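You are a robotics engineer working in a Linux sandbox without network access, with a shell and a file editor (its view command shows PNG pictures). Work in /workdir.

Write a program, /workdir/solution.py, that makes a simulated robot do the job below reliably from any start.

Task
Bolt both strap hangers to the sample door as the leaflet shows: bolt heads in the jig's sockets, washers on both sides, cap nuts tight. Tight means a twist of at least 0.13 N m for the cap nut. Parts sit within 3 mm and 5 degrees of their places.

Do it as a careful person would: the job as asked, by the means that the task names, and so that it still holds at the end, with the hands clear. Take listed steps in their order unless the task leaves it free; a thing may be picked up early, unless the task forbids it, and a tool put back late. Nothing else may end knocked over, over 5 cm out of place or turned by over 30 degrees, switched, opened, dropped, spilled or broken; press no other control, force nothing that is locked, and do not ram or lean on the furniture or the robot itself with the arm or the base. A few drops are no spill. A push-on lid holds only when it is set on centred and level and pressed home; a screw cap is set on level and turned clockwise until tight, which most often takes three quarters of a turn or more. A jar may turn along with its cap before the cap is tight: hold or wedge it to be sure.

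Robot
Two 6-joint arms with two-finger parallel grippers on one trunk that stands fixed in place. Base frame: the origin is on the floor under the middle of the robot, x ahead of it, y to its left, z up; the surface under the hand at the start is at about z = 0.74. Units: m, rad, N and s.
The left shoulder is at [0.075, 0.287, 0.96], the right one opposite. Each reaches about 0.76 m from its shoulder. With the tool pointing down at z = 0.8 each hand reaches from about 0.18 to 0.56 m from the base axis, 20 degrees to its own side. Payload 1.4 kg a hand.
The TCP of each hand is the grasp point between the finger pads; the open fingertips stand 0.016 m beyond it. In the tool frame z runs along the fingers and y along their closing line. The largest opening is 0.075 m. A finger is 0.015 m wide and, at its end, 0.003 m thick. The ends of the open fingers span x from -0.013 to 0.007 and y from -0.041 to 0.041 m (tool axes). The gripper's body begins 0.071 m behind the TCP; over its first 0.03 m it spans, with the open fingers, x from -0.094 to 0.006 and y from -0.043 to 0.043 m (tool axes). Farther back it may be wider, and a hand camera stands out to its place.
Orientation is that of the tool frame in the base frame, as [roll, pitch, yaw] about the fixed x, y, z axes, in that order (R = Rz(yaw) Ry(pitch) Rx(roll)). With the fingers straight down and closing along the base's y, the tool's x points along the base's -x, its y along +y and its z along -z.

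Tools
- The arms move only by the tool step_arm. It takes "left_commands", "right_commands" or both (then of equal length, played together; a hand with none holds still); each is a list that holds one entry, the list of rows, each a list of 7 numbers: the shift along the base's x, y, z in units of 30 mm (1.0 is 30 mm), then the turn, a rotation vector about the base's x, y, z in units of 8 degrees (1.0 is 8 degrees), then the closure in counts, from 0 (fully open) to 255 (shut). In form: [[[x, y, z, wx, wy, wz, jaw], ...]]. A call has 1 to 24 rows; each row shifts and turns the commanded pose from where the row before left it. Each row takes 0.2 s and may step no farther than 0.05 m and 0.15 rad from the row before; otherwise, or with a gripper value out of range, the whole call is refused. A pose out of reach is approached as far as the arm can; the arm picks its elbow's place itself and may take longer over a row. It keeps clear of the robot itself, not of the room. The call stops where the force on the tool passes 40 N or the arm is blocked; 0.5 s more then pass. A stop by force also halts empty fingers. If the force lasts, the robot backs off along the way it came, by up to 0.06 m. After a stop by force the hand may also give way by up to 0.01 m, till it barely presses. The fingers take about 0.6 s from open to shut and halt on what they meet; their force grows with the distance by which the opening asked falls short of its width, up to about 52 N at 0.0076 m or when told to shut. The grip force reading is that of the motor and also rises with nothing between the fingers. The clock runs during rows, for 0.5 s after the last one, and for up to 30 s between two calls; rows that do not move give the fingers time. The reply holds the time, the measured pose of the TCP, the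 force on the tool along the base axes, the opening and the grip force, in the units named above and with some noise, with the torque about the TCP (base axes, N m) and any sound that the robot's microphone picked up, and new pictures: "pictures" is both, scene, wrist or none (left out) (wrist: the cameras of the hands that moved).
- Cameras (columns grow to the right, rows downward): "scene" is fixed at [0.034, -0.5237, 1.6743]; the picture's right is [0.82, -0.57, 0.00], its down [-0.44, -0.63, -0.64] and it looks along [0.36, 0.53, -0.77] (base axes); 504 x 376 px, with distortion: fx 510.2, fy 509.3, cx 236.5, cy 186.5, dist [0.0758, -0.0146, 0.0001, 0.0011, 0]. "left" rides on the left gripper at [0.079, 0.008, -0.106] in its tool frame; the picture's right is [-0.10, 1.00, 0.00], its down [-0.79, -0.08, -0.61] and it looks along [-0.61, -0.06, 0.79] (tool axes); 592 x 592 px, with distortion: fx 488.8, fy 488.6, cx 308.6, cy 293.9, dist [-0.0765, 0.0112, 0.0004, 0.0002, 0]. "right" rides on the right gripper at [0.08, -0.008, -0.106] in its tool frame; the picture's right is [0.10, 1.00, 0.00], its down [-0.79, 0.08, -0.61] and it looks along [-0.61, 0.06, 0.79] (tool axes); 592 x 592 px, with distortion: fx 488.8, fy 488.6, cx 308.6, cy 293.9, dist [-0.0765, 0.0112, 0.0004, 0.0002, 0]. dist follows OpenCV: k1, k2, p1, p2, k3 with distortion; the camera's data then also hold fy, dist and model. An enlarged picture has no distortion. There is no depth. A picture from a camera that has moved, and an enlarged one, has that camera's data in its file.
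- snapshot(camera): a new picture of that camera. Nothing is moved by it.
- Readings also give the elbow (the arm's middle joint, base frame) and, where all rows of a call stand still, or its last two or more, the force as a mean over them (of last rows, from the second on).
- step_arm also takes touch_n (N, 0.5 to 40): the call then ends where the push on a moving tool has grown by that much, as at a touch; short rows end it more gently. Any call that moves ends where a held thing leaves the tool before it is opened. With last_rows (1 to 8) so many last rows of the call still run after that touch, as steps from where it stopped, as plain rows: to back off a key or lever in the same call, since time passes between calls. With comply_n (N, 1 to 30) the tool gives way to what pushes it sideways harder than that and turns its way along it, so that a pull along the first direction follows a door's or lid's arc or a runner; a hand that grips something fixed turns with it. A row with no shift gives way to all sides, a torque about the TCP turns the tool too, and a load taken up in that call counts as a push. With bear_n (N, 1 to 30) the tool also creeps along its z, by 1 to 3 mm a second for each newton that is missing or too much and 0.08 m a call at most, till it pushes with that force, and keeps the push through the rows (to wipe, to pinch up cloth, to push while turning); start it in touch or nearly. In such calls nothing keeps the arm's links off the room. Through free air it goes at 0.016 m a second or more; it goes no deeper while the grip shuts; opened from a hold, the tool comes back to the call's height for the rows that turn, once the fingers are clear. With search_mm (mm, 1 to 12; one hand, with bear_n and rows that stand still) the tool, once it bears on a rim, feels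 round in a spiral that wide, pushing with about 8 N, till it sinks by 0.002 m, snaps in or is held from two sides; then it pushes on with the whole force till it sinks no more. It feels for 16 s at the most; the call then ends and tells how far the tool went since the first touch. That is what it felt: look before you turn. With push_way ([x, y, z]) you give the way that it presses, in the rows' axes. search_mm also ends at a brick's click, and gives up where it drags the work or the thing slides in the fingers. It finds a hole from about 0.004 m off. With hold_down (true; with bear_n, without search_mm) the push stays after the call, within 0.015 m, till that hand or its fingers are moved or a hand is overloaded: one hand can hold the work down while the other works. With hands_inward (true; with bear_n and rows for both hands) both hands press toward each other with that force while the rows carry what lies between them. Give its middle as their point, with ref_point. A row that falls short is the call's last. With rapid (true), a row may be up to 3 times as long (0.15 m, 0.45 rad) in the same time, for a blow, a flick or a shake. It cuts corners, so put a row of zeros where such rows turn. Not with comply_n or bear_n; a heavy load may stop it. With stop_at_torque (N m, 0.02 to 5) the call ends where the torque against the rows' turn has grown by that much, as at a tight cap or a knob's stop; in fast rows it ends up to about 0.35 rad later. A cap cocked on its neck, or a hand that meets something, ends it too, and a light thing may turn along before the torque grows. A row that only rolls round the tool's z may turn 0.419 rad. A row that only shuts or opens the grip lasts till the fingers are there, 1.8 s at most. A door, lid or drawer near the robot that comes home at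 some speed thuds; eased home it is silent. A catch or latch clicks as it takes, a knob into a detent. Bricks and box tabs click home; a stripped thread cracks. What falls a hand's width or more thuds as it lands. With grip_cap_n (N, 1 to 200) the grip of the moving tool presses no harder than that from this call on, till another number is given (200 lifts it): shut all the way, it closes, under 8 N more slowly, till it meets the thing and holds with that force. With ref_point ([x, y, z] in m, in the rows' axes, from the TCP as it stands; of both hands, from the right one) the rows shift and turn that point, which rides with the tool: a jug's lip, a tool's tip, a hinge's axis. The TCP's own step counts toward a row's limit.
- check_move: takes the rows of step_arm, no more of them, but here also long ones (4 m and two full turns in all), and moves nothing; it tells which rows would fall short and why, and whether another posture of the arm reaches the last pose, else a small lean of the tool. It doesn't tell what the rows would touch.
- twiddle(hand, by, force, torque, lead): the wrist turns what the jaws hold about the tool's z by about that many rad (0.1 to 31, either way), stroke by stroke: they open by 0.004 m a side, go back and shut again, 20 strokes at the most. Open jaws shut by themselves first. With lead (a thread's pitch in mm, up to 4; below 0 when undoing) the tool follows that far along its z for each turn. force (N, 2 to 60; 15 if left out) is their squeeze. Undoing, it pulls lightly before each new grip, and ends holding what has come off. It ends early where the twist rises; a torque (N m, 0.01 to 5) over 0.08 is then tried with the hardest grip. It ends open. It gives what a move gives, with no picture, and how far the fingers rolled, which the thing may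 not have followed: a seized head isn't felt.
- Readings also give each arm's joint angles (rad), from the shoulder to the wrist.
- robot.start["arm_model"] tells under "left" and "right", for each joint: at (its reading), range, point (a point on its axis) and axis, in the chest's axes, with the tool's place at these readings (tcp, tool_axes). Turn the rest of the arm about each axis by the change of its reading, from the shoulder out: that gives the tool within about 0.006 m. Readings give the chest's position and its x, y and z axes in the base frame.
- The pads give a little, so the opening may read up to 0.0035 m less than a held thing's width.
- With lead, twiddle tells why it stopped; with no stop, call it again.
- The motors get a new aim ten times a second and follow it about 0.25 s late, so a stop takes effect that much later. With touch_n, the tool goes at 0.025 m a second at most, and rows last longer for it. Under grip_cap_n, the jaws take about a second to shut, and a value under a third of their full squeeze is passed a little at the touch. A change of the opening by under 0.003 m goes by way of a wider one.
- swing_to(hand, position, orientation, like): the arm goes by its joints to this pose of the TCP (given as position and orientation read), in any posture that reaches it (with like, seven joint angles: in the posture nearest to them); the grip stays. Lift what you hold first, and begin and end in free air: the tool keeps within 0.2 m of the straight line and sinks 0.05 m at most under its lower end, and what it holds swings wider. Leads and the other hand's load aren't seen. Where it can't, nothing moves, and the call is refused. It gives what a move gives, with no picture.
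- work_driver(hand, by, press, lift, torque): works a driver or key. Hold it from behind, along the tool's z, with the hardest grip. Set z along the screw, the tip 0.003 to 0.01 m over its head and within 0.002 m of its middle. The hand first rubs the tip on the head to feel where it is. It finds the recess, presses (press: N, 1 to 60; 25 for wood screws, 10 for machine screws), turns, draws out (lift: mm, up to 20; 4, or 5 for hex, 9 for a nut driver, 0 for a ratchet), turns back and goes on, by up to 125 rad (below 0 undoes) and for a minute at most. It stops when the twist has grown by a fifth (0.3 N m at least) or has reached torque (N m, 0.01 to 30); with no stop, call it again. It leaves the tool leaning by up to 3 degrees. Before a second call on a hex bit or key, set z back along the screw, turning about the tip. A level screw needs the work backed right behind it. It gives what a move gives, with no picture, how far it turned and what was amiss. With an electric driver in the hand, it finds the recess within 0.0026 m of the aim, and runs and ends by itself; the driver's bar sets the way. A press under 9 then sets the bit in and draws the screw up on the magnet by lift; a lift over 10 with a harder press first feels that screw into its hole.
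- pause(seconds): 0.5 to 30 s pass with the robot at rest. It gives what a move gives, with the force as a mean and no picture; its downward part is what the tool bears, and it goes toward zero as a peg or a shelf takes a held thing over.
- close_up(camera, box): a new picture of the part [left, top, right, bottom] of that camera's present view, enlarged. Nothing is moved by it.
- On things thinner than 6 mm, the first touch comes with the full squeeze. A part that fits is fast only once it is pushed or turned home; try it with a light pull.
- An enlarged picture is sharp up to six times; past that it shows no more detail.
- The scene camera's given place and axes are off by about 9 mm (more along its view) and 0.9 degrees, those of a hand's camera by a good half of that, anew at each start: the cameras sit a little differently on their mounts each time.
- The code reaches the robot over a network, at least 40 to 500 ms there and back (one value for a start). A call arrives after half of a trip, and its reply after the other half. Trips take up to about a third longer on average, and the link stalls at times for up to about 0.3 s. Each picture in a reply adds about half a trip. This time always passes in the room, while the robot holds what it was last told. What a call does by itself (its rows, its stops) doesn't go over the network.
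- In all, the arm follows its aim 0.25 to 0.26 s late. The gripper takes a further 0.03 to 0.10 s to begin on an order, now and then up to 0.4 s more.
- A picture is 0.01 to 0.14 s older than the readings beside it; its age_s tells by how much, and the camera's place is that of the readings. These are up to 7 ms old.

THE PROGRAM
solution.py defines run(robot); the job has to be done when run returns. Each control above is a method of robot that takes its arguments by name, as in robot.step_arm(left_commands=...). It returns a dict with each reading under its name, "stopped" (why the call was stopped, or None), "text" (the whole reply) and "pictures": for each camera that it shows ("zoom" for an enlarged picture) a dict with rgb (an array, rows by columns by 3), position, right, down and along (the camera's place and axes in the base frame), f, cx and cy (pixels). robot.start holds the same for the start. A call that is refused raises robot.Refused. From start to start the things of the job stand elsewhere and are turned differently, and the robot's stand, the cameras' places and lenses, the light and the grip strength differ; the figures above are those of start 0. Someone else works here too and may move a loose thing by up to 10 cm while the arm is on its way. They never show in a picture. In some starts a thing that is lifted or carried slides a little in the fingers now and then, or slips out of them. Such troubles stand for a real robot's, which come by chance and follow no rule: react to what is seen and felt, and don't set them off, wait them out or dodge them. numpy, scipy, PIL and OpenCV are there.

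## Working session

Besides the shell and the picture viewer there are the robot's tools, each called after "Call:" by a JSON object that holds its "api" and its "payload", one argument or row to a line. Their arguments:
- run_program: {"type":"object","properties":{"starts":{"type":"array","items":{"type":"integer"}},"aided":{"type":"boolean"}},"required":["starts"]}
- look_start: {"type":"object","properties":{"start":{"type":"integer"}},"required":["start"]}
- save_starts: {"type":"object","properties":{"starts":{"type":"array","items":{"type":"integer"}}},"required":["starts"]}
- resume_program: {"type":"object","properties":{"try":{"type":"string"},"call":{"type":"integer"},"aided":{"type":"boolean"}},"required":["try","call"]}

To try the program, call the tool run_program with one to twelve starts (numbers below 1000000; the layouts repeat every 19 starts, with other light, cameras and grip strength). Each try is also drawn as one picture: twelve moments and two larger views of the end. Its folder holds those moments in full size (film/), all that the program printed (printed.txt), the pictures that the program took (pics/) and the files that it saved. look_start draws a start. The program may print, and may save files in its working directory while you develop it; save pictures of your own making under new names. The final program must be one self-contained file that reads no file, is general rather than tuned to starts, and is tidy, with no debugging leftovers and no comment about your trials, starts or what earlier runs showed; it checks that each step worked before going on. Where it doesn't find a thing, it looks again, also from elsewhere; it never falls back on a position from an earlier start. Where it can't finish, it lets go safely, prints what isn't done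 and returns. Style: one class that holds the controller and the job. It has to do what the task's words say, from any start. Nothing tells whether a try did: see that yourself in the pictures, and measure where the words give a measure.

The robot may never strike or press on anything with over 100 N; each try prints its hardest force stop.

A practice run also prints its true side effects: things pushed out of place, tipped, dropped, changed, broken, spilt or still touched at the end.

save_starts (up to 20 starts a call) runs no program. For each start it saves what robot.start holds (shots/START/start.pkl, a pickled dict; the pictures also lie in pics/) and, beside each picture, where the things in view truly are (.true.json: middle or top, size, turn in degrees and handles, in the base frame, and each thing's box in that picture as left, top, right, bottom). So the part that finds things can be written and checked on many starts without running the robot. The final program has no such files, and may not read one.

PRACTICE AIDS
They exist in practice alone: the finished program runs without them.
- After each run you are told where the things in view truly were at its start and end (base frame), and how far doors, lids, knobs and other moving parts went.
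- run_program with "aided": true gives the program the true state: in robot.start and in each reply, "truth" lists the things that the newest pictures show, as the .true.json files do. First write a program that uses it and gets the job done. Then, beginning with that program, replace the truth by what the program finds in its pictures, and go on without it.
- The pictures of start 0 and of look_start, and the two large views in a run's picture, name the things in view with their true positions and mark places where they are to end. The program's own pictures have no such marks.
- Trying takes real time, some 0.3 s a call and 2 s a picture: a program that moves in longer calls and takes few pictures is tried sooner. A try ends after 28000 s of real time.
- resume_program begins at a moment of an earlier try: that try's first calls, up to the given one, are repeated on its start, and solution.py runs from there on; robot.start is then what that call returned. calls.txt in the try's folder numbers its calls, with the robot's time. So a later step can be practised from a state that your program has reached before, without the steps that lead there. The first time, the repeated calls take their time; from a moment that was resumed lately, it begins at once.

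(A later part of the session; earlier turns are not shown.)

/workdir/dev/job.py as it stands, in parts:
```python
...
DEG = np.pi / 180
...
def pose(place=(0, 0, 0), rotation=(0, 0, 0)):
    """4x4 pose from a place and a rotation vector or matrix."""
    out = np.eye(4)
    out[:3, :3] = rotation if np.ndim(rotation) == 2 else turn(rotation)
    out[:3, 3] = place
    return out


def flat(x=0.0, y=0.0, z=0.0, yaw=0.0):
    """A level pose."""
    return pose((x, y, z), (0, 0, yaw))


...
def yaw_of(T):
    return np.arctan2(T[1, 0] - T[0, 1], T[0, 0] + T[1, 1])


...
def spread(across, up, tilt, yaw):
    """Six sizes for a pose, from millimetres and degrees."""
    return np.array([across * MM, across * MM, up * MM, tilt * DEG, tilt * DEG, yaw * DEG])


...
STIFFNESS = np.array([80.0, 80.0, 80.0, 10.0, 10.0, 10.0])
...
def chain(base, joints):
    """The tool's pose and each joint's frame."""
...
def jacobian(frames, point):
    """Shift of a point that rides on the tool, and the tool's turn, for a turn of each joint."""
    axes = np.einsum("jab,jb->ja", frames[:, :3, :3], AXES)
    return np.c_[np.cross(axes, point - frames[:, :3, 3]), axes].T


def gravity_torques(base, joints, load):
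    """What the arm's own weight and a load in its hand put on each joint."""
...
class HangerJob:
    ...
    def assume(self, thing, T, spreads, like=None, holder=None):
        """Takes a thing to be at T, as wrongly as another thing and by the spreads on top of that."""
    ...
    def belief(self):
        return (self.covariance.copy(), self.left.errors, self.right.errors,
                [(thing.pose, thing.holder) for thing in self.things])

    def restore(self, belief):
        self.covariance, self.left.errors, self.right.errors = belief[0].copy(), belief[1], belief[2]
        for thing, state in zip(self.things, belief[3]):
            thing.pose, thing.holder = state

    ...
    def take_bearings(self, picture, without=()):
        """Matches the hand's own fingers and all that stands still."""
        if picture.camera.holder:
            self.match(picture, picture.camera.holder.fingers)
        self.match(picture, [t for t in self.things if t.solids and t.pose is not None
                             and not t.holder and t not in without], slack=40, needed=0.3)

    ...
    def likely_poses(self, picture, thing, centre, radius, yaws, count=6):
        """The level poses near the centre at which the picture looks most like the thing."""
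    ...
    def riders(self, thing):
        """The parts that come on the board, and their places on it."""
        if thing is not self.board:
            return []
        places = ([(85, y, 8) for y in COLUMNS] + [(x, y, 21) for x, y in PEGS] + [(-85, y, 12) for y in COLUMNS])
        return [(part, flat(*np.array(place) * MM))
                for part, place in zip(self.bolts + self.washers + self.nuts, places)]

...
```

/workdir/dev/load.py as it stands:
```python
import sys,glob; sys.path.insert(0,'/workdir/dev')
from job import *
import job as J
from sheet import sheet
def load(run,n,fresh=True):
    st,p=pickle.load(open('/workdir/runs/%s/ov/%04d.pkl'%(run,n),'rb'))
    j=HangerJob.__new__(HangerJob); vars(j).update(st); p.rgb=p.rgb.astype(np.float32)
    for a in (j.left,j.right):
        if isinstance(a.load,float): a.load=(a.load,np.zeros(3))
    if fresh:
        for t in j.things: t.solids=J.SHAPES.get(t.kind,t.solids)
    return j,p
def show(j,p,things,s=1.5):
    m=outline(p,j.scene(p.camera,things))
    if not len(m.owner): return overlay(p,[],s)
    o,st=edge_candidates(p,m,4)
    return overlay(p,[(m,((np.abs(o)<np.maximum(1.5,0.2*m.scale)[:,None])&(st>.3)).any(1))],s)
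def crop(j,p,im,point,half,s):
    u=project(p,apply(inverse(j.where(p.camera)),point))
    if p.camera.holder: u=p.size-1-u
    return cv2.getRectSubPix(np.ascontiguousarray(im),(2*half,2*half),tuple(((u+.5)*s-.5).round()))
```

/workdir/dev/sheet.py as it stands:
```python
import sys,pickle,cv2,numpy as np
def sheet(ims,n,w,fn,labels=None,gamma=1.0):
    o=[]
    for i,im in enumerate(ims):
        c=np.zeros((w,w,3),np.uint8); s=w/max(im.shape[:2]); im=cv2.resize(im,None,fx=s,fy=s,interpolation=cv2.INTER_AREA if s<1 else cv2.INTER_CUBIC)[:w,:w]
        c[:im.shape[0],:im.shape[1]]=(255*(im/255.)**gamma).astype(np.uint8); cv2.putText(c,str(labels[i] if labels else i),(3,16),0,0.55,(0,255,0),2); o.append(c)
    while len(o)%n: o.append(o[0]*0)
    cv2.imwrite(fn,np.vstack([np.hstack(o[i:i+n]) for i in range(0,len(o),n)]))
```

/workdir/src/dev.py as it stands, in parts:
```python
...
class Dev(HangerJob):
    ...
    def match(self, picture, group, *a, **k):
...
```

```bash
cd /workdir && cat > dev/an3.py <<'P'
import pickle,numpy as np,sys
sys.path.insert(0,'dev')
from job import *
M=pickle.load(open('runs/%s/moves.pkl'%sys.argv[1],'rb'))
np.set_printoptions(precision=0,linewidth=220,formatter={'float':lambda v:'%4.0f'%v})
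lo,hi=int(sys.argv[2]),int(sys.argv[3])
for m in M:
    if lo<=m['call']<=hi:
        base=flat(.06,.3 if m['arm']=='left' else -.3,.96)
        T,F=chain(base,m['after']); tau=-jacobian(F,T[:3,3]).T@np.r_[m['force'],m['torque']]
        g=gravity_torques(base,m['after'],m['load'])
        print(m['call'],m['kind'][:3],m['arm'][0],'q %.2f %.2f'%tuple(m['after'][1:3]),'g %.1f %.1f'%tuple(g[1:3]),'dq',(m['after']-m['before'])[:4]*1e3,'held',(m['aims'][-2]-m['after'])[:4]*1000,'aim-q',(m['aims'][-1]-m['after'])[:4]*1000,'tau/k',(tau/STIFFNESS*1000)[:4])
P
python dev/an3.py 013_start0 3 106
```

```text
3 fol r q 0.15 1.61 g 6.3 5.0 dq [ 479  164 -283  -58] held [   8   14  -17   -8] aim-q [   0   -3   -2    6] tau/k [  -2    2   10   68]
5 fol r q 0.73 0.80 g 10.2 4.8 dq [ 406  572 -803  262] held [   6   24  -21   17] aim-q [  -2    0   -6    4] tau/k [   1    2    2    7]
7 fol r q -0.02 1.92 g 4.6 4.7 dq [-878 -746 1117 -186] held [ -10  -16   13    7] aim-q [  -2   -3   -2   -5] tau/k [   0   -1   -0    9]
8 fol l q 0.13 1.63 g 6.1 5.0 dq [ -69  136 -261  -85] held [  -7   14  -12  -12] aim-q [   1   -2    4    2] tau/k [  -3   -5  -10  -35]
10 fol l q 0.88 0.49 g 10.9 4.6 dq [  28  746 -1141  309] held [   9   32  -10   -2] aim-q [   1    7    5   -2] tau/k [   3   12   14   96]
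12 fol l q 0.60 1.00 g 9.4 4.8 dq [-669 -279  515  -84] held [  -7   22  -20   13] aim-q [   1    0   -5    1] tau/k [   3   -6   -8  -37]
14 fol l q -0.00 1.89 g 4.7 4.7 dq [ 720 -601  886 -108] held [  10  -14   14    7] aim-q [   2    0   -1   -6] tau/k [   1   -1   -9  -59]
16 fol r q 0.76 1.47 g 10.9 5.3 dq [ 511  780 -454 -976] held [  -1   19   14  -23] aim-q [  -0   -5   -2   -1] tau/k [  -1    3    5   27]
18 fol r q 0.82 1.51 g 11.1 5.1 dq [   6   61   44 -113] held [   7   22    5  -22] aim-q [  -1   -3  -11    0] tau/k [  -5  -14  -17  -72]
20 pul r q 0.82 1.51 g 11.1 5.1 dq [   0   -2    0  -18] held [  -0  -43   -2  -25] aim-q [  -0    0   -2   15] tau/k [   0    3   11   62]
21 pul r q 0.82 1.51 g 11.1 5.1 dq [  -1    0    0   13] held [   1   -2   -2   18] aim-q [   1   -2   -2  -15] tau/k [   4    3    8   36]
23 low r q 0.82 1.51 g 11.1 5.1 dq [   0    4    0   -0] held [  -0   31   -2   -2] aim-q [  -0    6   -2   -2] tau/k [  -2    4    4   14]
24 pul r q 0.83 1.51 g 11.1 5.1 dq [   1    3   -1   -0] held [  -1   45   -1   29] aim-q [  -1   -5   -1   -2] tau/k [   4    6   12   57]
25 pul r q 0.83 1.51 g 11.1 5.1 dq [  -0    0    0   -0] held [   0   45   -2   32] aim-q [   0   -2   -2   -2] tau/k [  -2    5   16   83]
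26 pul r q 0.83 1.51 g 11.1 5.1 dq [   0    1    0    1] held [  -0   46   -2   33] aim-q [  -0   -3   -2   -3] tau/k [   8    7   16   79]
27 pul r q 0.83 1.51 g 11.1 5.1 dq [   1    0    0   -0] held [  -1   46   -2   32] aim-q [  -1   -2   -2   -2] tau/k [   4   11   21  104]
28 pul r q 0.83 1.51 g 11.1 5.1 dq [  -0    1    1    4] held [   0   46   -3   30] aim-q [   0   -3   -3   -6] tau/k [   2    7   18   94]
30 set r q 0.83 1.51 g 11.1 5.1 dq [  -0    0   -0   -2] held [   0   -3   -2   -0] aim-q [   0   -3   -2   -0] tau/k [  -0   -5   -5  -17]
31 fol r q 0.78 1.48 g 10.9 5.2 dq [  -1  -51  -29   91] held [   2  -31  -21   16] aim-q [   1   -6   -5   -7] tau/k [  -9   -1    4   25]
33 fol r q 1.05 0.90 g 12.6 5.5 dq [ 183  278 -585  393] held [  -1   30   -4  -17] aim-q [   0    2  -20    3] tau/k [  -1  -29  -37 -215]
35 fol r q 1.06 0.97 g 12.6 5.5 dq [   8    5   76 -103] held [   8   23   11  -25] aim-q [  -0   -4   -6   -3] tau/k [   2  -15  -14  -63]
37 pul r q 1.05 0.98 g 12.6 5.5 dq [  -1   -3    5  -13] held [   1  -46   -8  -19] aim-q [   1    0   -8   11] tau/k [  -2   14   27  172]
38 pul r q 1.06 0.98 g 12.5 5.5 dq [   0    1    1    7] held [  -0   -3   -3   30] aim-q [  -0   -3   -3   -9] tau/k [  -5   -2    4   39]
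39 pul r q 1.05 0.98 g 12.5 5.5 dq [  -0   -1    0   -3] held [   0  -48   -3  -27] aim-q [   0   -2   -3    1] tau/k [   1   10   20  131]
41 low r q 1.06 0.99 g 12.5 5.5 dq [  -1    2    9   -3] held [   1   37  -11    1] aim-q [   1    9  -11    1] tau/k [  -1   -4   -9  -57]
43 low r q 1.06 1.00 g 12.5 5.5 dq [  -1    0   10  -12] held [   1   33  -12   10] aim-q [   1    5  -12   10] tau/k [  -6    2    5   34]
45 set r q 1.06 1.00 g 12.5 5.5 dq [  -1   -0   -0    0] held [   1   -2   -2   -2] aim-q [   1   -2   -2   -2] tau/k [  -5    5   13   88]
46 fol r q 1.02 0.95 g 12.5 5.5 dq [   0  -32  -44   71] held [  -1  -26  -21   23] aim-q [  -0    1   -5    2] tau/k [  -1    5    8   51]
48 fol r q 0.88 1.19 g 11.6 5.3 dq [-279 -146  234   17] held [   2   28    0  -15] aim-q [   2    2  -16    5] tau/k [  -0   -0    2   12]
50 fol r q 0.92 1.26 g 11.6 5.2 dq [   1   41   73 -127] held [  11   24    1  -19] aim-q [   3   -2  -15    0] tau/k [  -1  -17  -24 -120]
52 pul r q 0.92 1.26 g 11.7 5.2 dq [  -3   -1    2  -18] held [   3  -47   -4  -11] aim-q [   3   -1   -4   16] tau/k [   1   -5   -3   -2]
54 low r q 0.92 1.26 g 11.7 5.2 dq [   0    2   -0   -2] held [  -0   33   -2    0] aim-q [  -0    7   -2    0] tau/k [  -2   14   24  131]
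55 pul r q 0.92 1.26 g 11.7 5.2 dq [  -1    2    1    5] held [   1   54   -3   37] aim-q [   1   -5   -3   -7] tau/k [   4    1    7   49]
56 pul r q 0.92 1.26 g 11.7 5.2 dq [  -0    1   -0    0] held [   0   52   -2   28] aim-q [   0   -4   -2   -2] tau/k [  -4    6   11   64]
57 pul r q 0.92 1.27 g 11.7 5.2 dq [  -0    0    2   -0] held [   0   53   -4   -2] aim-q [   0   -3   -4   -2] tau/k [   2    8   24  148]
58 pul r q 0.92 1.27 g 11.6 5.2 dq [   0    1    6   -5] held [  -0   52   -8    4] aim-q [  -0   -3   -8    4] tau/k [  -4    5   14   88]
60 set r q 0.92 1.28 g 11.6 5.2 dq [  -1   -0    5   -6] held [   1   -2   -7    4] aim-q [   1   -2   -7    4] tau/k [  -6    5   10   52]
61 fol r q 0.88 1.24 g 11.5 5.3 dq [   0  -41  -35   86] held [  -0  -31  -26   18] aim-q [  -0   -6  -10   -1] tau/k [  -6   -4    4   45]
63 fol r q 0.95 1.05 g 11.9 5.3 dq [ 301   72 -192  202] held [  -1   27   -2  -12] aim-q [  -3    0  -18    6] tau/k [  -6  -13  -16  -82]
65 fol r q 0.94 1.15 g 11.8 5.2 dq [  -1   -8  101 -126] held [  -9  -29    3  -17] aim-q [  -1   -3  -13    2] tau/k [   5  -10   -5    3]
67 pul r q 0.94 1.15 g 11.8 5.3 dq [  -0   -4    1   -9] held [   0  -46   -4  -27] aim-q [   0    1   -4    7] tau/k [  -4   12   24  150]
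69 low r q 0.94 1.16 g 11.8 5.2 dq [  -0    4    6   -3] held [   0   37   -8    1] aim-q [   0   11   -8    1] tau/k [  -3   14   19  100]
71 low r q 0.94 1.16 g 11.8 5.2 dq [   0   -0    1   -1] held [  -0   35   -3   -0] aim-q [  -0    9   -3   -0] tau/k [  -8   19   22  102]
73 fol r q 0.95 1.11 g 11.9 5.3 dq [  -0   11  -46   44] held [   6   31  -28   20] aim-q [   0    5  -12    1] tau/k [   1   10   15   83]
75 pul r q 0.96 1.12 g 11.9 5.3 dq [  -1    4    0   -9] held [   1   50   -3  -25] aim-q [   1   -7   -3    7] tau/k [   2   15   21  118]
77 low r q 0.96 1.12 g 11.9 5.2 dq [   1    2    7   -3] held [  -1   40   -9    2] aim-q [  -1   14   -9    2] tau/k [   0    2   -9  -80]
79 low r q 0.96 1.12 g 11.9 5.2 dq [   1   -0   -0    0] held [  -1   37   -2   -2] aim-q [  -1   10   -2   -2] tau/k [   3    2   -4  -39]
81 fol r q 0.96 1.12 g 11.9 5.2 dq [  -1   -1   -2   12] held [  -7    8  -31   17] aim-q [   1   -2  -15   -1] tau/k [  -3    3    7   46]
83 pul r q 0.96 1.12 g 11.9 5.3 dq [  -1   -1    0  -14] held [   1  -49   -3  -12] aim-q [   1   -1   -3   12] tau/k [   1    3    8   60]
85 low r q 0.96 1.12 g 11.9 5.2 dq [   1    4    1   -1] held [  -1   36   -3   -1] aim-q [  -1   10   -3   -1] tau/k [  -3    3   -5  -55]
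87 low r q 0.96 1.12 g 11.9 5.2 dq [   0    0   -0   -1] held [  -0   36   -2   -1] aim-q [  -0   10   -2   -1] tau/k [  10    5   -0  -24]
89 fol r q 0.96 1.12 g 11.9 5.2 dq [  -3   -1   -3   17] held [  -6  -28  -29   14] aim-q [   2   -2  -13   -5] tau/k [   0    2   13   99]
91 pul r q 0.96 1.12 g 11.9 5.3 dq [  -0   -1    0  -13] held [   0  -48   -2  -15] aim-q [   0   -1   -2   12] tau/k [  -7   -1    4   46]
93 low r q 0.96 1.12 g 11.9 5.2 dq [   0    4    1    1] held [  -0   36   -3   -2] aim-q [  -0   10   -3   -2] tau/k [   5    9    7   23]
95 low r q 0.96 1.12 g 11.9 5.2 dq [   1    0   -0   -1] held [  -1   35   -2   -1] aim-q [  -1    9   -2   -1] tau/k [   3    5    3    5]
97 fol r q 0.96 1.11 g 11.9 5.2 dq [  -1   -1  -14   20] held [  -4   25  -22    9] aim-q [   1   -1   -6  -10] tau/k [   1    3    9   59]
99 pul r q 0.96 1.11 g 11.9 5.3 dq [   1   -0    3  -18] held [  -1   -2   -5   -9] aim-q [  -1   -2   -5   16] tau/k [   0    5   15  107]
100 pul r q 0.96 1.11 g 11.9 5.2 dq [  -0    0    2    7] held [   0   -3   -4   25] aim-q [   0   -3   -4   -8] tau/k [  -0    6   11   65]
101 pul r q 0.96 1.11 g 11.9 5.3 dq [  -1   -0   -0   -7] held [   1   -2   -2  -23] aim-q [   1   -2   -2    6] tau/k [   1   -2    6   57]
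103 low r q 0.97 1.11 g 11.9 5.2 dq [   1    5   -0    0] held [  -1   36   -2   -2] aim-q [  -1    9   -2   -2] tau/k [   1   10    1  -30]
105 low r q 0.97 1.11 g 11.9 5.2 dq [   1   -0   -0   -1] held [  -1   37   -2   -1] aim-q [  -1   10   -2   -1] tau/k [   7    5    4    7]
```

```bash
cd /workdir && cat > dev/an4.py <<'P'
import pickle,numpy as np,sys
sys.path.insert(0,'dev')
from job import *
for run in sys.argv[2:]:
  M=pickle.load(open('runs/%s/moves.pkl'%run,'rb')); print(run)
  for m in M:
    if m['kind']=='follow' and m['arm'][0]==sys.argv[1]:
        last=m['path'][-1]-m['path'][-3]; h=(m['aims'][-2]-m['after'])*1000
        print('%3d q %.2f %.2f %.2f |'%(m['call'],*m['after'][1:4]),' | '.join(('%4.0f     '%v if l>0.003 else '     %4.0f'%v if l<-.003 else ' '*9) for l,v in zip(last,h)))
P
python dev/an4.py r 013_start1 010_start0 | head -70; python dev/an4.py r 011_start1 | head -36
```

```text
013_start1
  3 q 0.16 1.60 1.20 |    7      |   11      |       -10 |       -13 |   13      |   14     
  5 q 0.73 0.78 1.44 |    8      |   18      |        -7 |   11      |   17      |   13     
  7 q -0.02 1.91 1.23 |        -9 |       -18 |   14      |   15      |    5      |       -16
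 16 q 0.72 1.53 0.24 |           |   20      |   11      |       -25 |           |          
 18 q 0.80 1.56 0.13 |    8      |   14      |   15      |       -32 |   11      |          
 26 q 0.75 1.54 0.21 |           |       -32 |       -27 |   25      |           |          
 28 q 1.04 0.90 0.64 |           |   25      |   13      |       -32 |           |          
 30 q 1.04 1.00 0.52 |    9      |           |    8      |       -24 |   17      |   14     
 38 q 1.06 0.96 0.55 |           |   31      |       -30 |   25      |           |          
 47 q 1.06 0.93 0.57 |           |           |        -7 |    8      |           |          
 55 q 1.07 0.92 0.58 |           |       -31 |       -20 |   14      |           |   14     
 64 q 1.05 0.90 0.63 |           |       -27 |       -32 |   31      |           |          
 66 q 0.84 1.25 0.58 |           |   22      |    5      |       -24 |           |          
 68 q 0.89 1.31 0.46 |    9      |   20      |   12      |       -27 |       -13 |       -13
 75 q 0.86 1.27 0.54 |           |       -37 |       -14 |   15      |           |          
 77 q 0.98 0.98 0.79 |           |   20      |    5      |       -18 |           |          
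 79 q 0.96 1.10 0.66 |        -9 |       -39 |   14      |       -23 |           |   12     
 95 q 0.97 1.08 0.67 |           |   24      |       -15 |   13      |   14      |          
104 q 0.97 1.09 0.66 |           |       -34 |   10      |       -15 |           |          
117 q 0.96 1.08 0.67 |           |           |       -13 |   15      |           |          
123 q 0.97 1.09 0.66 |           |       -35 |   12      |           |           |          
010_start0
  2 q 0.19 1.57 1.24 |    5      |   16      |       -20 |   11      |   14      |   12     
  4 q 0.79 0.70 1.49 |    8      |   21      |       -19 |   18      |           |   12     
  6 q -0.02 1.93 1.26 |       -12 |       -17 |   10      |   11      |    7      |       -21
 14 q 0.85 1.26 0.53 |           |   19      |   13      |       -23 |           |          
 16 q 0.90 1.31 0.42 |    8      |   15      |   11      |       -23 |   14      |       -10
 27 q 0.87 1.26 0.49 |           |       -39 |        -8 |    8      |           |          
 29 q 1.10 0.79 0.75 |           |   20      |   18      |       -25 |           |          
 31 q 1.09 0.91 0.64 |    8      |       -41 |   17      |       -27 |   19      |   14     
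 41 q 1.08 0.83 0.71 |           |       -40 |        -8 |   13      |           |          
 43 q 0.67 1.66 0.33 |           |   14      |   14      |       -24 |           |          
 45 q 0.74 1.69 0.20 |           |    9      |   19      |       -20 |       -15 |       -13
 50 q 0.70 1.65 0.29 |           |       -37 |       -14 |   13      |           |          
 52 q 1.12 0.70 0.83 |           |       -35 |   22      |       -30 |           |          
 54 q 1.11 0.79 0.73 |           |       -37 |   28      |       -23 |           |          
 72 q 1.14 0.67 0.84 |           |       -42 |        -9 |   11      |           |          
011_start1
  3 q 0.50 1.59 0.52 |           |   23      |   -3      |       -19 |           |          
  4 q 0.54 1.63 0.44 |    8      |   20      |    7      |       -18 |   11      |          
 16 q 0.51 1.55 0.53 |           |       -24 |       -15 |   17      |           |          
 17 q 0.24 1.92 0.54 |           |   15      |   12      |       -26 |           |          
 18 q 0.28 1.97 0.45 |        -7 |   13      |   15      |       -27 |       -14 |       -15
 30 q 0.24 1.91 0.54 |           |       -20 |       -13 |   15      |           |          
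 31 q 0.09 2.11 0.42 |           |   13      |   20      |       -28 |           |          
 32 q 0.14 2.17 0.32 |           |   13      |   19      |       -28 |           |   13     
 44 q 0.10 2.12 0.41 |           |       -15 |       -23 |   26      |           |          
 45 q 0.53 1.50 0.73 |           |   24      |   -2      |       -16 |           |          
 46 q 0.55 1.55 0.65 |        -9 |   24      |    6      |       -20 |   10      |   12     
 58 q 0.55 1.48 0.73 |           |       -26 |       -18 |   26      |           |          
 59 q 0.94 0.81 1.03 |           |       -37 |    3      |       -22 |           |          
 60 q 0.93 0.91 0.93 |    7      |       -33 |    4      |       -20 |       -14 |       -15
 72 q 0.93 0.81 1.03 |           |           |       -22 |   17      |           |          
 73 q 0.97 0.75 0.96 |           |       -28 |   -8      |       -18 |           |          
 74 q 0.97 0.83 0.87 |           |           |   25      |       -30 |       -12 |        -9
 86 q 0.97 0.73 0.97 |           |   34      |       -25 |   21      |           |          
 87 q 0.89 0.93 0.74 |           |       -27 |    5      |       -14 |           |          
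 88 q 0.90 1.01 0.66 |        -8 |   30      |    5      |       -23 |   16      |   14     
100 q 0.89 0.92 0.73 |           |       -28 |       -20 |   22      |           |          
101 q 0.75 1.11 0.98 |           |           |    4      |       -19 |           |          
102 q 0.76 1.18 0.89 |           |   27      |    3      |       -17 |           |   14     
114 q 0.75 1.12 0.99 |           |       -22 |       -19 |   18      |           |          
115 q 0.50 1.52 0.83 |           |   26      |    2      |       -19 |           |          
116 q 0.52 1.58 0.75 |           |   24      |    2      |       -22 |       -13 |       -11
128 q 0.48 1.51 0.85 |           |       -16 |       -22 |   17      |           |          
129 q 0.34 1.75 0.75 |           |   16      |   17      |       -27 |           |          
130 q 0.37 1.81 0.66 |    9      |   19      |   13      |       -25 |       -12 |       -12
142 q 0.33 1.76 0.76 |           |       -13 |       -20 |   14      |           |          
143 q 0.58 1.45 0.58 |           |   20      |   11      |       -25 |           |          
144 q 0.60 1.51 0.50 |    8      |   23      |   10      |       -29 |   11      |   15     
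156 q 0.58 1.45 0.60 |           |       -23 |       -16 |   17      |           |          
157 q 0.76 1.14 0.73 |           |   31      |    3      |       -25 |           |          
158 q 0.78 1.19 0.65 |           |   20      |   17      |       -30 |       -15 |       -11
```

```bash
cd /workdir && cat > dev/an5.py <<'P'
import pickle,numpy as np,sys,glob
sys.path.insert(0,'dev')
from job import *
np.set_printoptions(precision=0,linewidth=220,formatter={'float':lambda v:'%4.0f'%v})
for f in sorted(glob.glob('runs/01[013]_start*/moves.pkl')):
  M=pickle.load(open(f,'rb')); R=[]
  for m in M:
    if m['kind']=='lower': R.append((m['arm'],m['after'][2],m['after'][1],(m['aims'][-2]-m['before'])[1]*1e3,(m['aims'][-2]-m['after'])[1]*1e3,(m['after']-m['before'])[1:4]*1e3))
  print(f)
  for a in ('left','right'):
    print(a,' '.join('[q3 %.1f push %.0f: %.0f %.0f %.0f]'%(r[1],r[3],*r[5]) for r in sorted(R,key=lambda r:r[1]) if r[0]==a and r[3]>0))
P
python dev/an5.py
```

```text
runs/010_start0/moves.pkl
left 
right [q3 0.8 push 45: 18 -8 4] [q3 0.9 push 41: 11 -3 -1] [q3 1.3 push 33: 7 -2 -1] [q3 1.7 push 30: 12 -2 0]
runs/010_start1/moves.pkl
left 
right [q3 0.9 push 40: 3 4 -0] [q3 1.0 push 42: 11 -2 2] [q3 1.4 push 34: 8 -1 1] [q3 1.7 push 38: 14 -4 1]
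runs/010_start2/moves.pkl
left 
right [q3 0.6 push 49: 10 3 -1] [q3 0.9 push 45: 8 8 -6] [q3 1.8 push 32: 11 -3 -0] [q3 2.1 push 35: 7 -2 -0]
runs/011_start1/moves.pkl
left 
right [q3 0.8 push 34: 1 7 1] [q3 0.9 push 35: 5 0 -0] [q3 1.0 push 41: 12 1 -1] [q3 1.2 push 40: 15 -0 -0] [q3 1.2 push 41: 12 -0 -0] [q3 1.5 push 43: 13 1 -0] [q3 1.5 push 45: 20 0 -0] [q3 1.6 push 38: 14 0 -0] [q3 1.6 push 37: 14 -0 0] [q3 1.7 push 33: 3 0 0] [q3 1.8 push 39: 16 0 0] [q3 1.9 push 46: 21 -0 0] [q3 2.0 push 34: 14 -0 0] [q3 2.2 push 32: 14 0 0]
runs/011_start2/moves.pkl
left [q3 0.8 push 33: 1 5 -2] [q3 0.9 push 44: 13 1 0] [q3 0.9 push 39: 14 1 -1] [q3 1.0 push 35: 8 -0 0] [q3 1.4 push 40: 16 0 0] [q3 1.6 push 34: 10 -0 -0] [q3 1.6 push 31: 13 0 0] [q3 1.6 push 34: 12 0 0] [q3 1.6 push 39: 18 -0 1] [q3 1.7 push 36: 15 -0 2] [q3 1.8 push 32: 9 0 0] [q3 1.9 push 41: 17 -0 0] [q3 2.0 push 43: 25 -0 0] [q3 2.1 push 43: 19 1 -0]
right 
runs/011_start3/moves.pkl
left 
right [q3 0.8 push 44: 25 -4 0] [q3 0.9 push 34: 16 1 -2] [q3 0.9 push 32: 8 1 -1] [q3 1.1 push 40: 23 -4 0] [q3 1.2 push 43: 19 -0 0] [q3 1.3 push 35: 8 0 0] [q3 1.3 push 44: 17 0 -0] [q3 1.6 push 29: 8 -0 -0] [q3 1.7 push 40: 23 0 0] [q3 1.8 push 36: 15 0 -0] [q3 1.8 push 44: 27 0 -0] [q3 1.8 push 33: 11 0 -0] [q3 1.8 push 44: 23 -0 -0] [q3 2.0 push 37: 17 0 -0]
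runs/013_start0/moves.pkl
left 
right [q3 1.0 push 38: 2 9 -3] [q3 1.0 push 33: 0 10 -12] [q3 1.1 push 36: -0 -0 -1] [q3 1.1 push 41: 5 -0 0] [q3 1.1 push 40: 4 1 1] [q3 1.1 push 35: 0 -0 -1] [q3 1.1 push 36: 0 -0 -1] [q3 1.1 push 40: 4 1 -1] [q3 1.1 push 36: -0 -0 0] [q3 1.1 push 42: 2 7 -3] [q3 1.2 push 41: 4 6 -3] [q3 1.2 push 35: -0 1 -1] [q3 1.3 push 35: 2 -0 -2] [q3 1.5 push 35: 4 0 -0]
runs/013_start1/moves.pkl
left 
right [q3 0.9 push 41: 4 5 -1] [q3 0.9 push 42: 6 5 -1] [q3 0.9 push 35: 2 8 -7] [q3 0.9 push 34: 3 0 -2] [q3 1.0 push 36: 0 0 0] [q3 1.0 push 44: 9 0 1] [q3 1.0 push 35: 0 0 0] [q3 1.0 push 39: 5 0 -1] [q3 1.1 push 36: 0 0 0] [q3 1.1 push 46: 10 1 -0] [q3 1.1 push 36: 0 -0 0] [q3 1.1 push 43: 8 0 -1] [q3 1.1 push 36: 0 -0 -0] [q3 1.1 push 44: 10 -1 -0] [q3 1.1 push 36: 0 -0 -1] [q3 1.1 push 45: 10 -0 -1] [q3 1.1 push 38: 3 1 -1] [q3 1.1 push 36: 0 0 -0] [q3 1.3 push 35: 10 -1 3] [q3 1.6 push 32: 7 -0 0]
runs/013_start12/moves.pkl
left [q3 1.2 push 35: 34 -2 1] [q3 2.0 push 39: 21 0 -0]
right 
runs/013_start2/moves.pkl
left 
right 
```

```bash
cd /workdir && cat > dev/t2.py <<'P'
import sys,time; sys.path.insert(0,'dev')
from load import *
yaws=np.arange(-36,37,4)*DEG
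ims=[]
for run in ('013_start2','012_start2','013_start0','013_start12'):
    j,p=load(run,4); j.take_bearings(p)
    h=j.board
    P=j.likely_poses(p,h,np.array((.48,-.2,.74)),.18,yaws,6)
    for T in P[::-1]:
        b=j.belief(); j.assume(h,T,spread(40,.15,.08,10))
        for part, at in j.riders(h): j.assume(part, T @ at, spread(0.5, 0.1, 0.2, 0.1), like=h)
        g=[h]+[t for t,_ in j.riders(h)]
        s=j.match(p,g,8,.3)
        print(run,(T[:2,3]*1000).round(),round(yaw_of(T)/DEG),'%.2f %s %.0f'%(p.weights.mean(),(h.pose[:2,3]*1000).round(),yaw_of(h.pose)/DEG), [round(p.weights[(p.marks.owner>=a)&(p.marks.owner<c)].mean(),2) for a,c in ((0,1),(1,5),(5,13),(13,17))])
        if T is P[0]: ims.append(show(j,p,g))
        j.restore(b)
sheet(ims,2,888,'tmp/a.png',['']*4)
P
OMP_NUM_THREADS=1 python dev/t2.py | sed 's/np.float64//g'
```

```text
013_start2 [ 366. -203.] 8 0.29 [ 366. -203.] 8 [(0.25), (0.09), (0.4), (nan)]
013_start2 [ 411. -101.] 8 0.34 [ 389. -121.] 8 [(0.46), (0.37), (0.31), (nan)]
013_start2 [ 480. -188.] 8 0.25 [ 480. -188.] 8 [(0.0), (0.0), (0.38), (0.2)]
013_start2 [ 429. -245.] 8 0.38 [ 405. -260.] 8 [(0.61), (0.57), (0.32), (nan)]
013_start2 [ 417. -149.] 8 0.40 [ 396. -169.] 8 [(0.7), (0.56), (0.33), (nan)]
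013_start2 [ 423. -197.] 8 0.52 [ 399. -215.] 8 [(0.85), (0.77), (0.43), (nan)]
012_start2 [ 366. -203.] 8 0.23 [ 366. -203.] 8 [(0.13), (0.13), (0.3), (nan)]
012_start2 [ 411. -101.] 8 0.33 [ 390. -117.] 8 [(0.51), (0.36), (0.3), (nan)]
012_start2 [ 480. -188.] 8 0.27 [ 480. -188.] 8 [(0.01), (0.02), (0.41), (0.22)]
012_start2 [ 429. -245.] 8 0.40 [ 406. -259.] 8 [(0.63), (0.58), (0.33), (nan)]
012_start2 [ 417. -149.] 8 0.40 [ 396. -166.] 7 [(0.72), (0.56), (0.33), (nan)]
012_start2 [ 423. -197.] 8 0.51 [ 402. -216.] 8 [(0.84), (0.76), (0.43), (nan)]
013_start0 [ 438. -275.] 8 0.26 [ 438. -275.] 8 [(0.34), (0.05), (0.31), (nan)]
013_start0 [ 540. -212.] 8 0.21 [ 540. -212.] 8 [(0.02), (0.02), (0.32), (0.31)]
013_start0 [ 432. -227.] 8 0.28 [ 432. -227.] 8 [(0.45), (0.12), (0.31), (nan)]
013_start0 [ 495. -266.] 8 0.54 [ 509. -276.] 9 [(0.76), (0.71), (0.42), (0.51)]
013_start0 [ 480. -173.] 8 0.51 [ 495. -183.] 9 [(0.65), (0.68), (0.41), (0.52)]
013_start0 [ 486. -221.] 8 0.66 [ 504. -227.] 8 [(0.89), (0.81), (0.53), (0.71)]
013_start12 [ 423. -167.] -4 0.27 [ 423. -167.] -4 [(0.17), (0.14), (0.33), (0.0)]
013_start12 [ 531. -221.] -4 0.26 [ 531. -221.] -4 [(0.06), (0.0), (0.42), (0.27)]
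013_start12 [ 420. -215.] -4 0.32 [ 433. -239.] -1 [(0.38), (0.08), (0.38), (nan)]
013_start12 [ 471. -266.] -4 0.52 [ 478. -271.] -3 [(0.79), (0.67), (0.42), (0.52)]
013_start12 [ 477. -170.] -4 0.52 [ 480. -183.] -3 [(0.66), (0.66), (0.44), (0.56)]
013_start12 [ 474. -218.] -4 0.66 [ 479. -227.] -3 [(0.9), (0.79), (0.53), (0.73)]/workdir/dev/t2.py:14: RuntimeWarning: Mean of empty slice.
  print(run,(T[:2,3]*1000).round(),round(yaw_of(T)/DEG),'%.2f %s %.0f'%(p.weights.mean(),(h.pose[:2,3]*1000).round(),yaw_of(h.pose)/DEG), [round(p.weights[(p.marks.owner>=a)&(p.marks.owner<c)].mean(),2) for a,c in ((0,1),(1,5),(5,13),(13,17))])
numpy/_core/_methods.py:144: RuntimeWarning: invalid value encountered in scalar divide
  ret = ret.dtype.type(ret / rcount)
```

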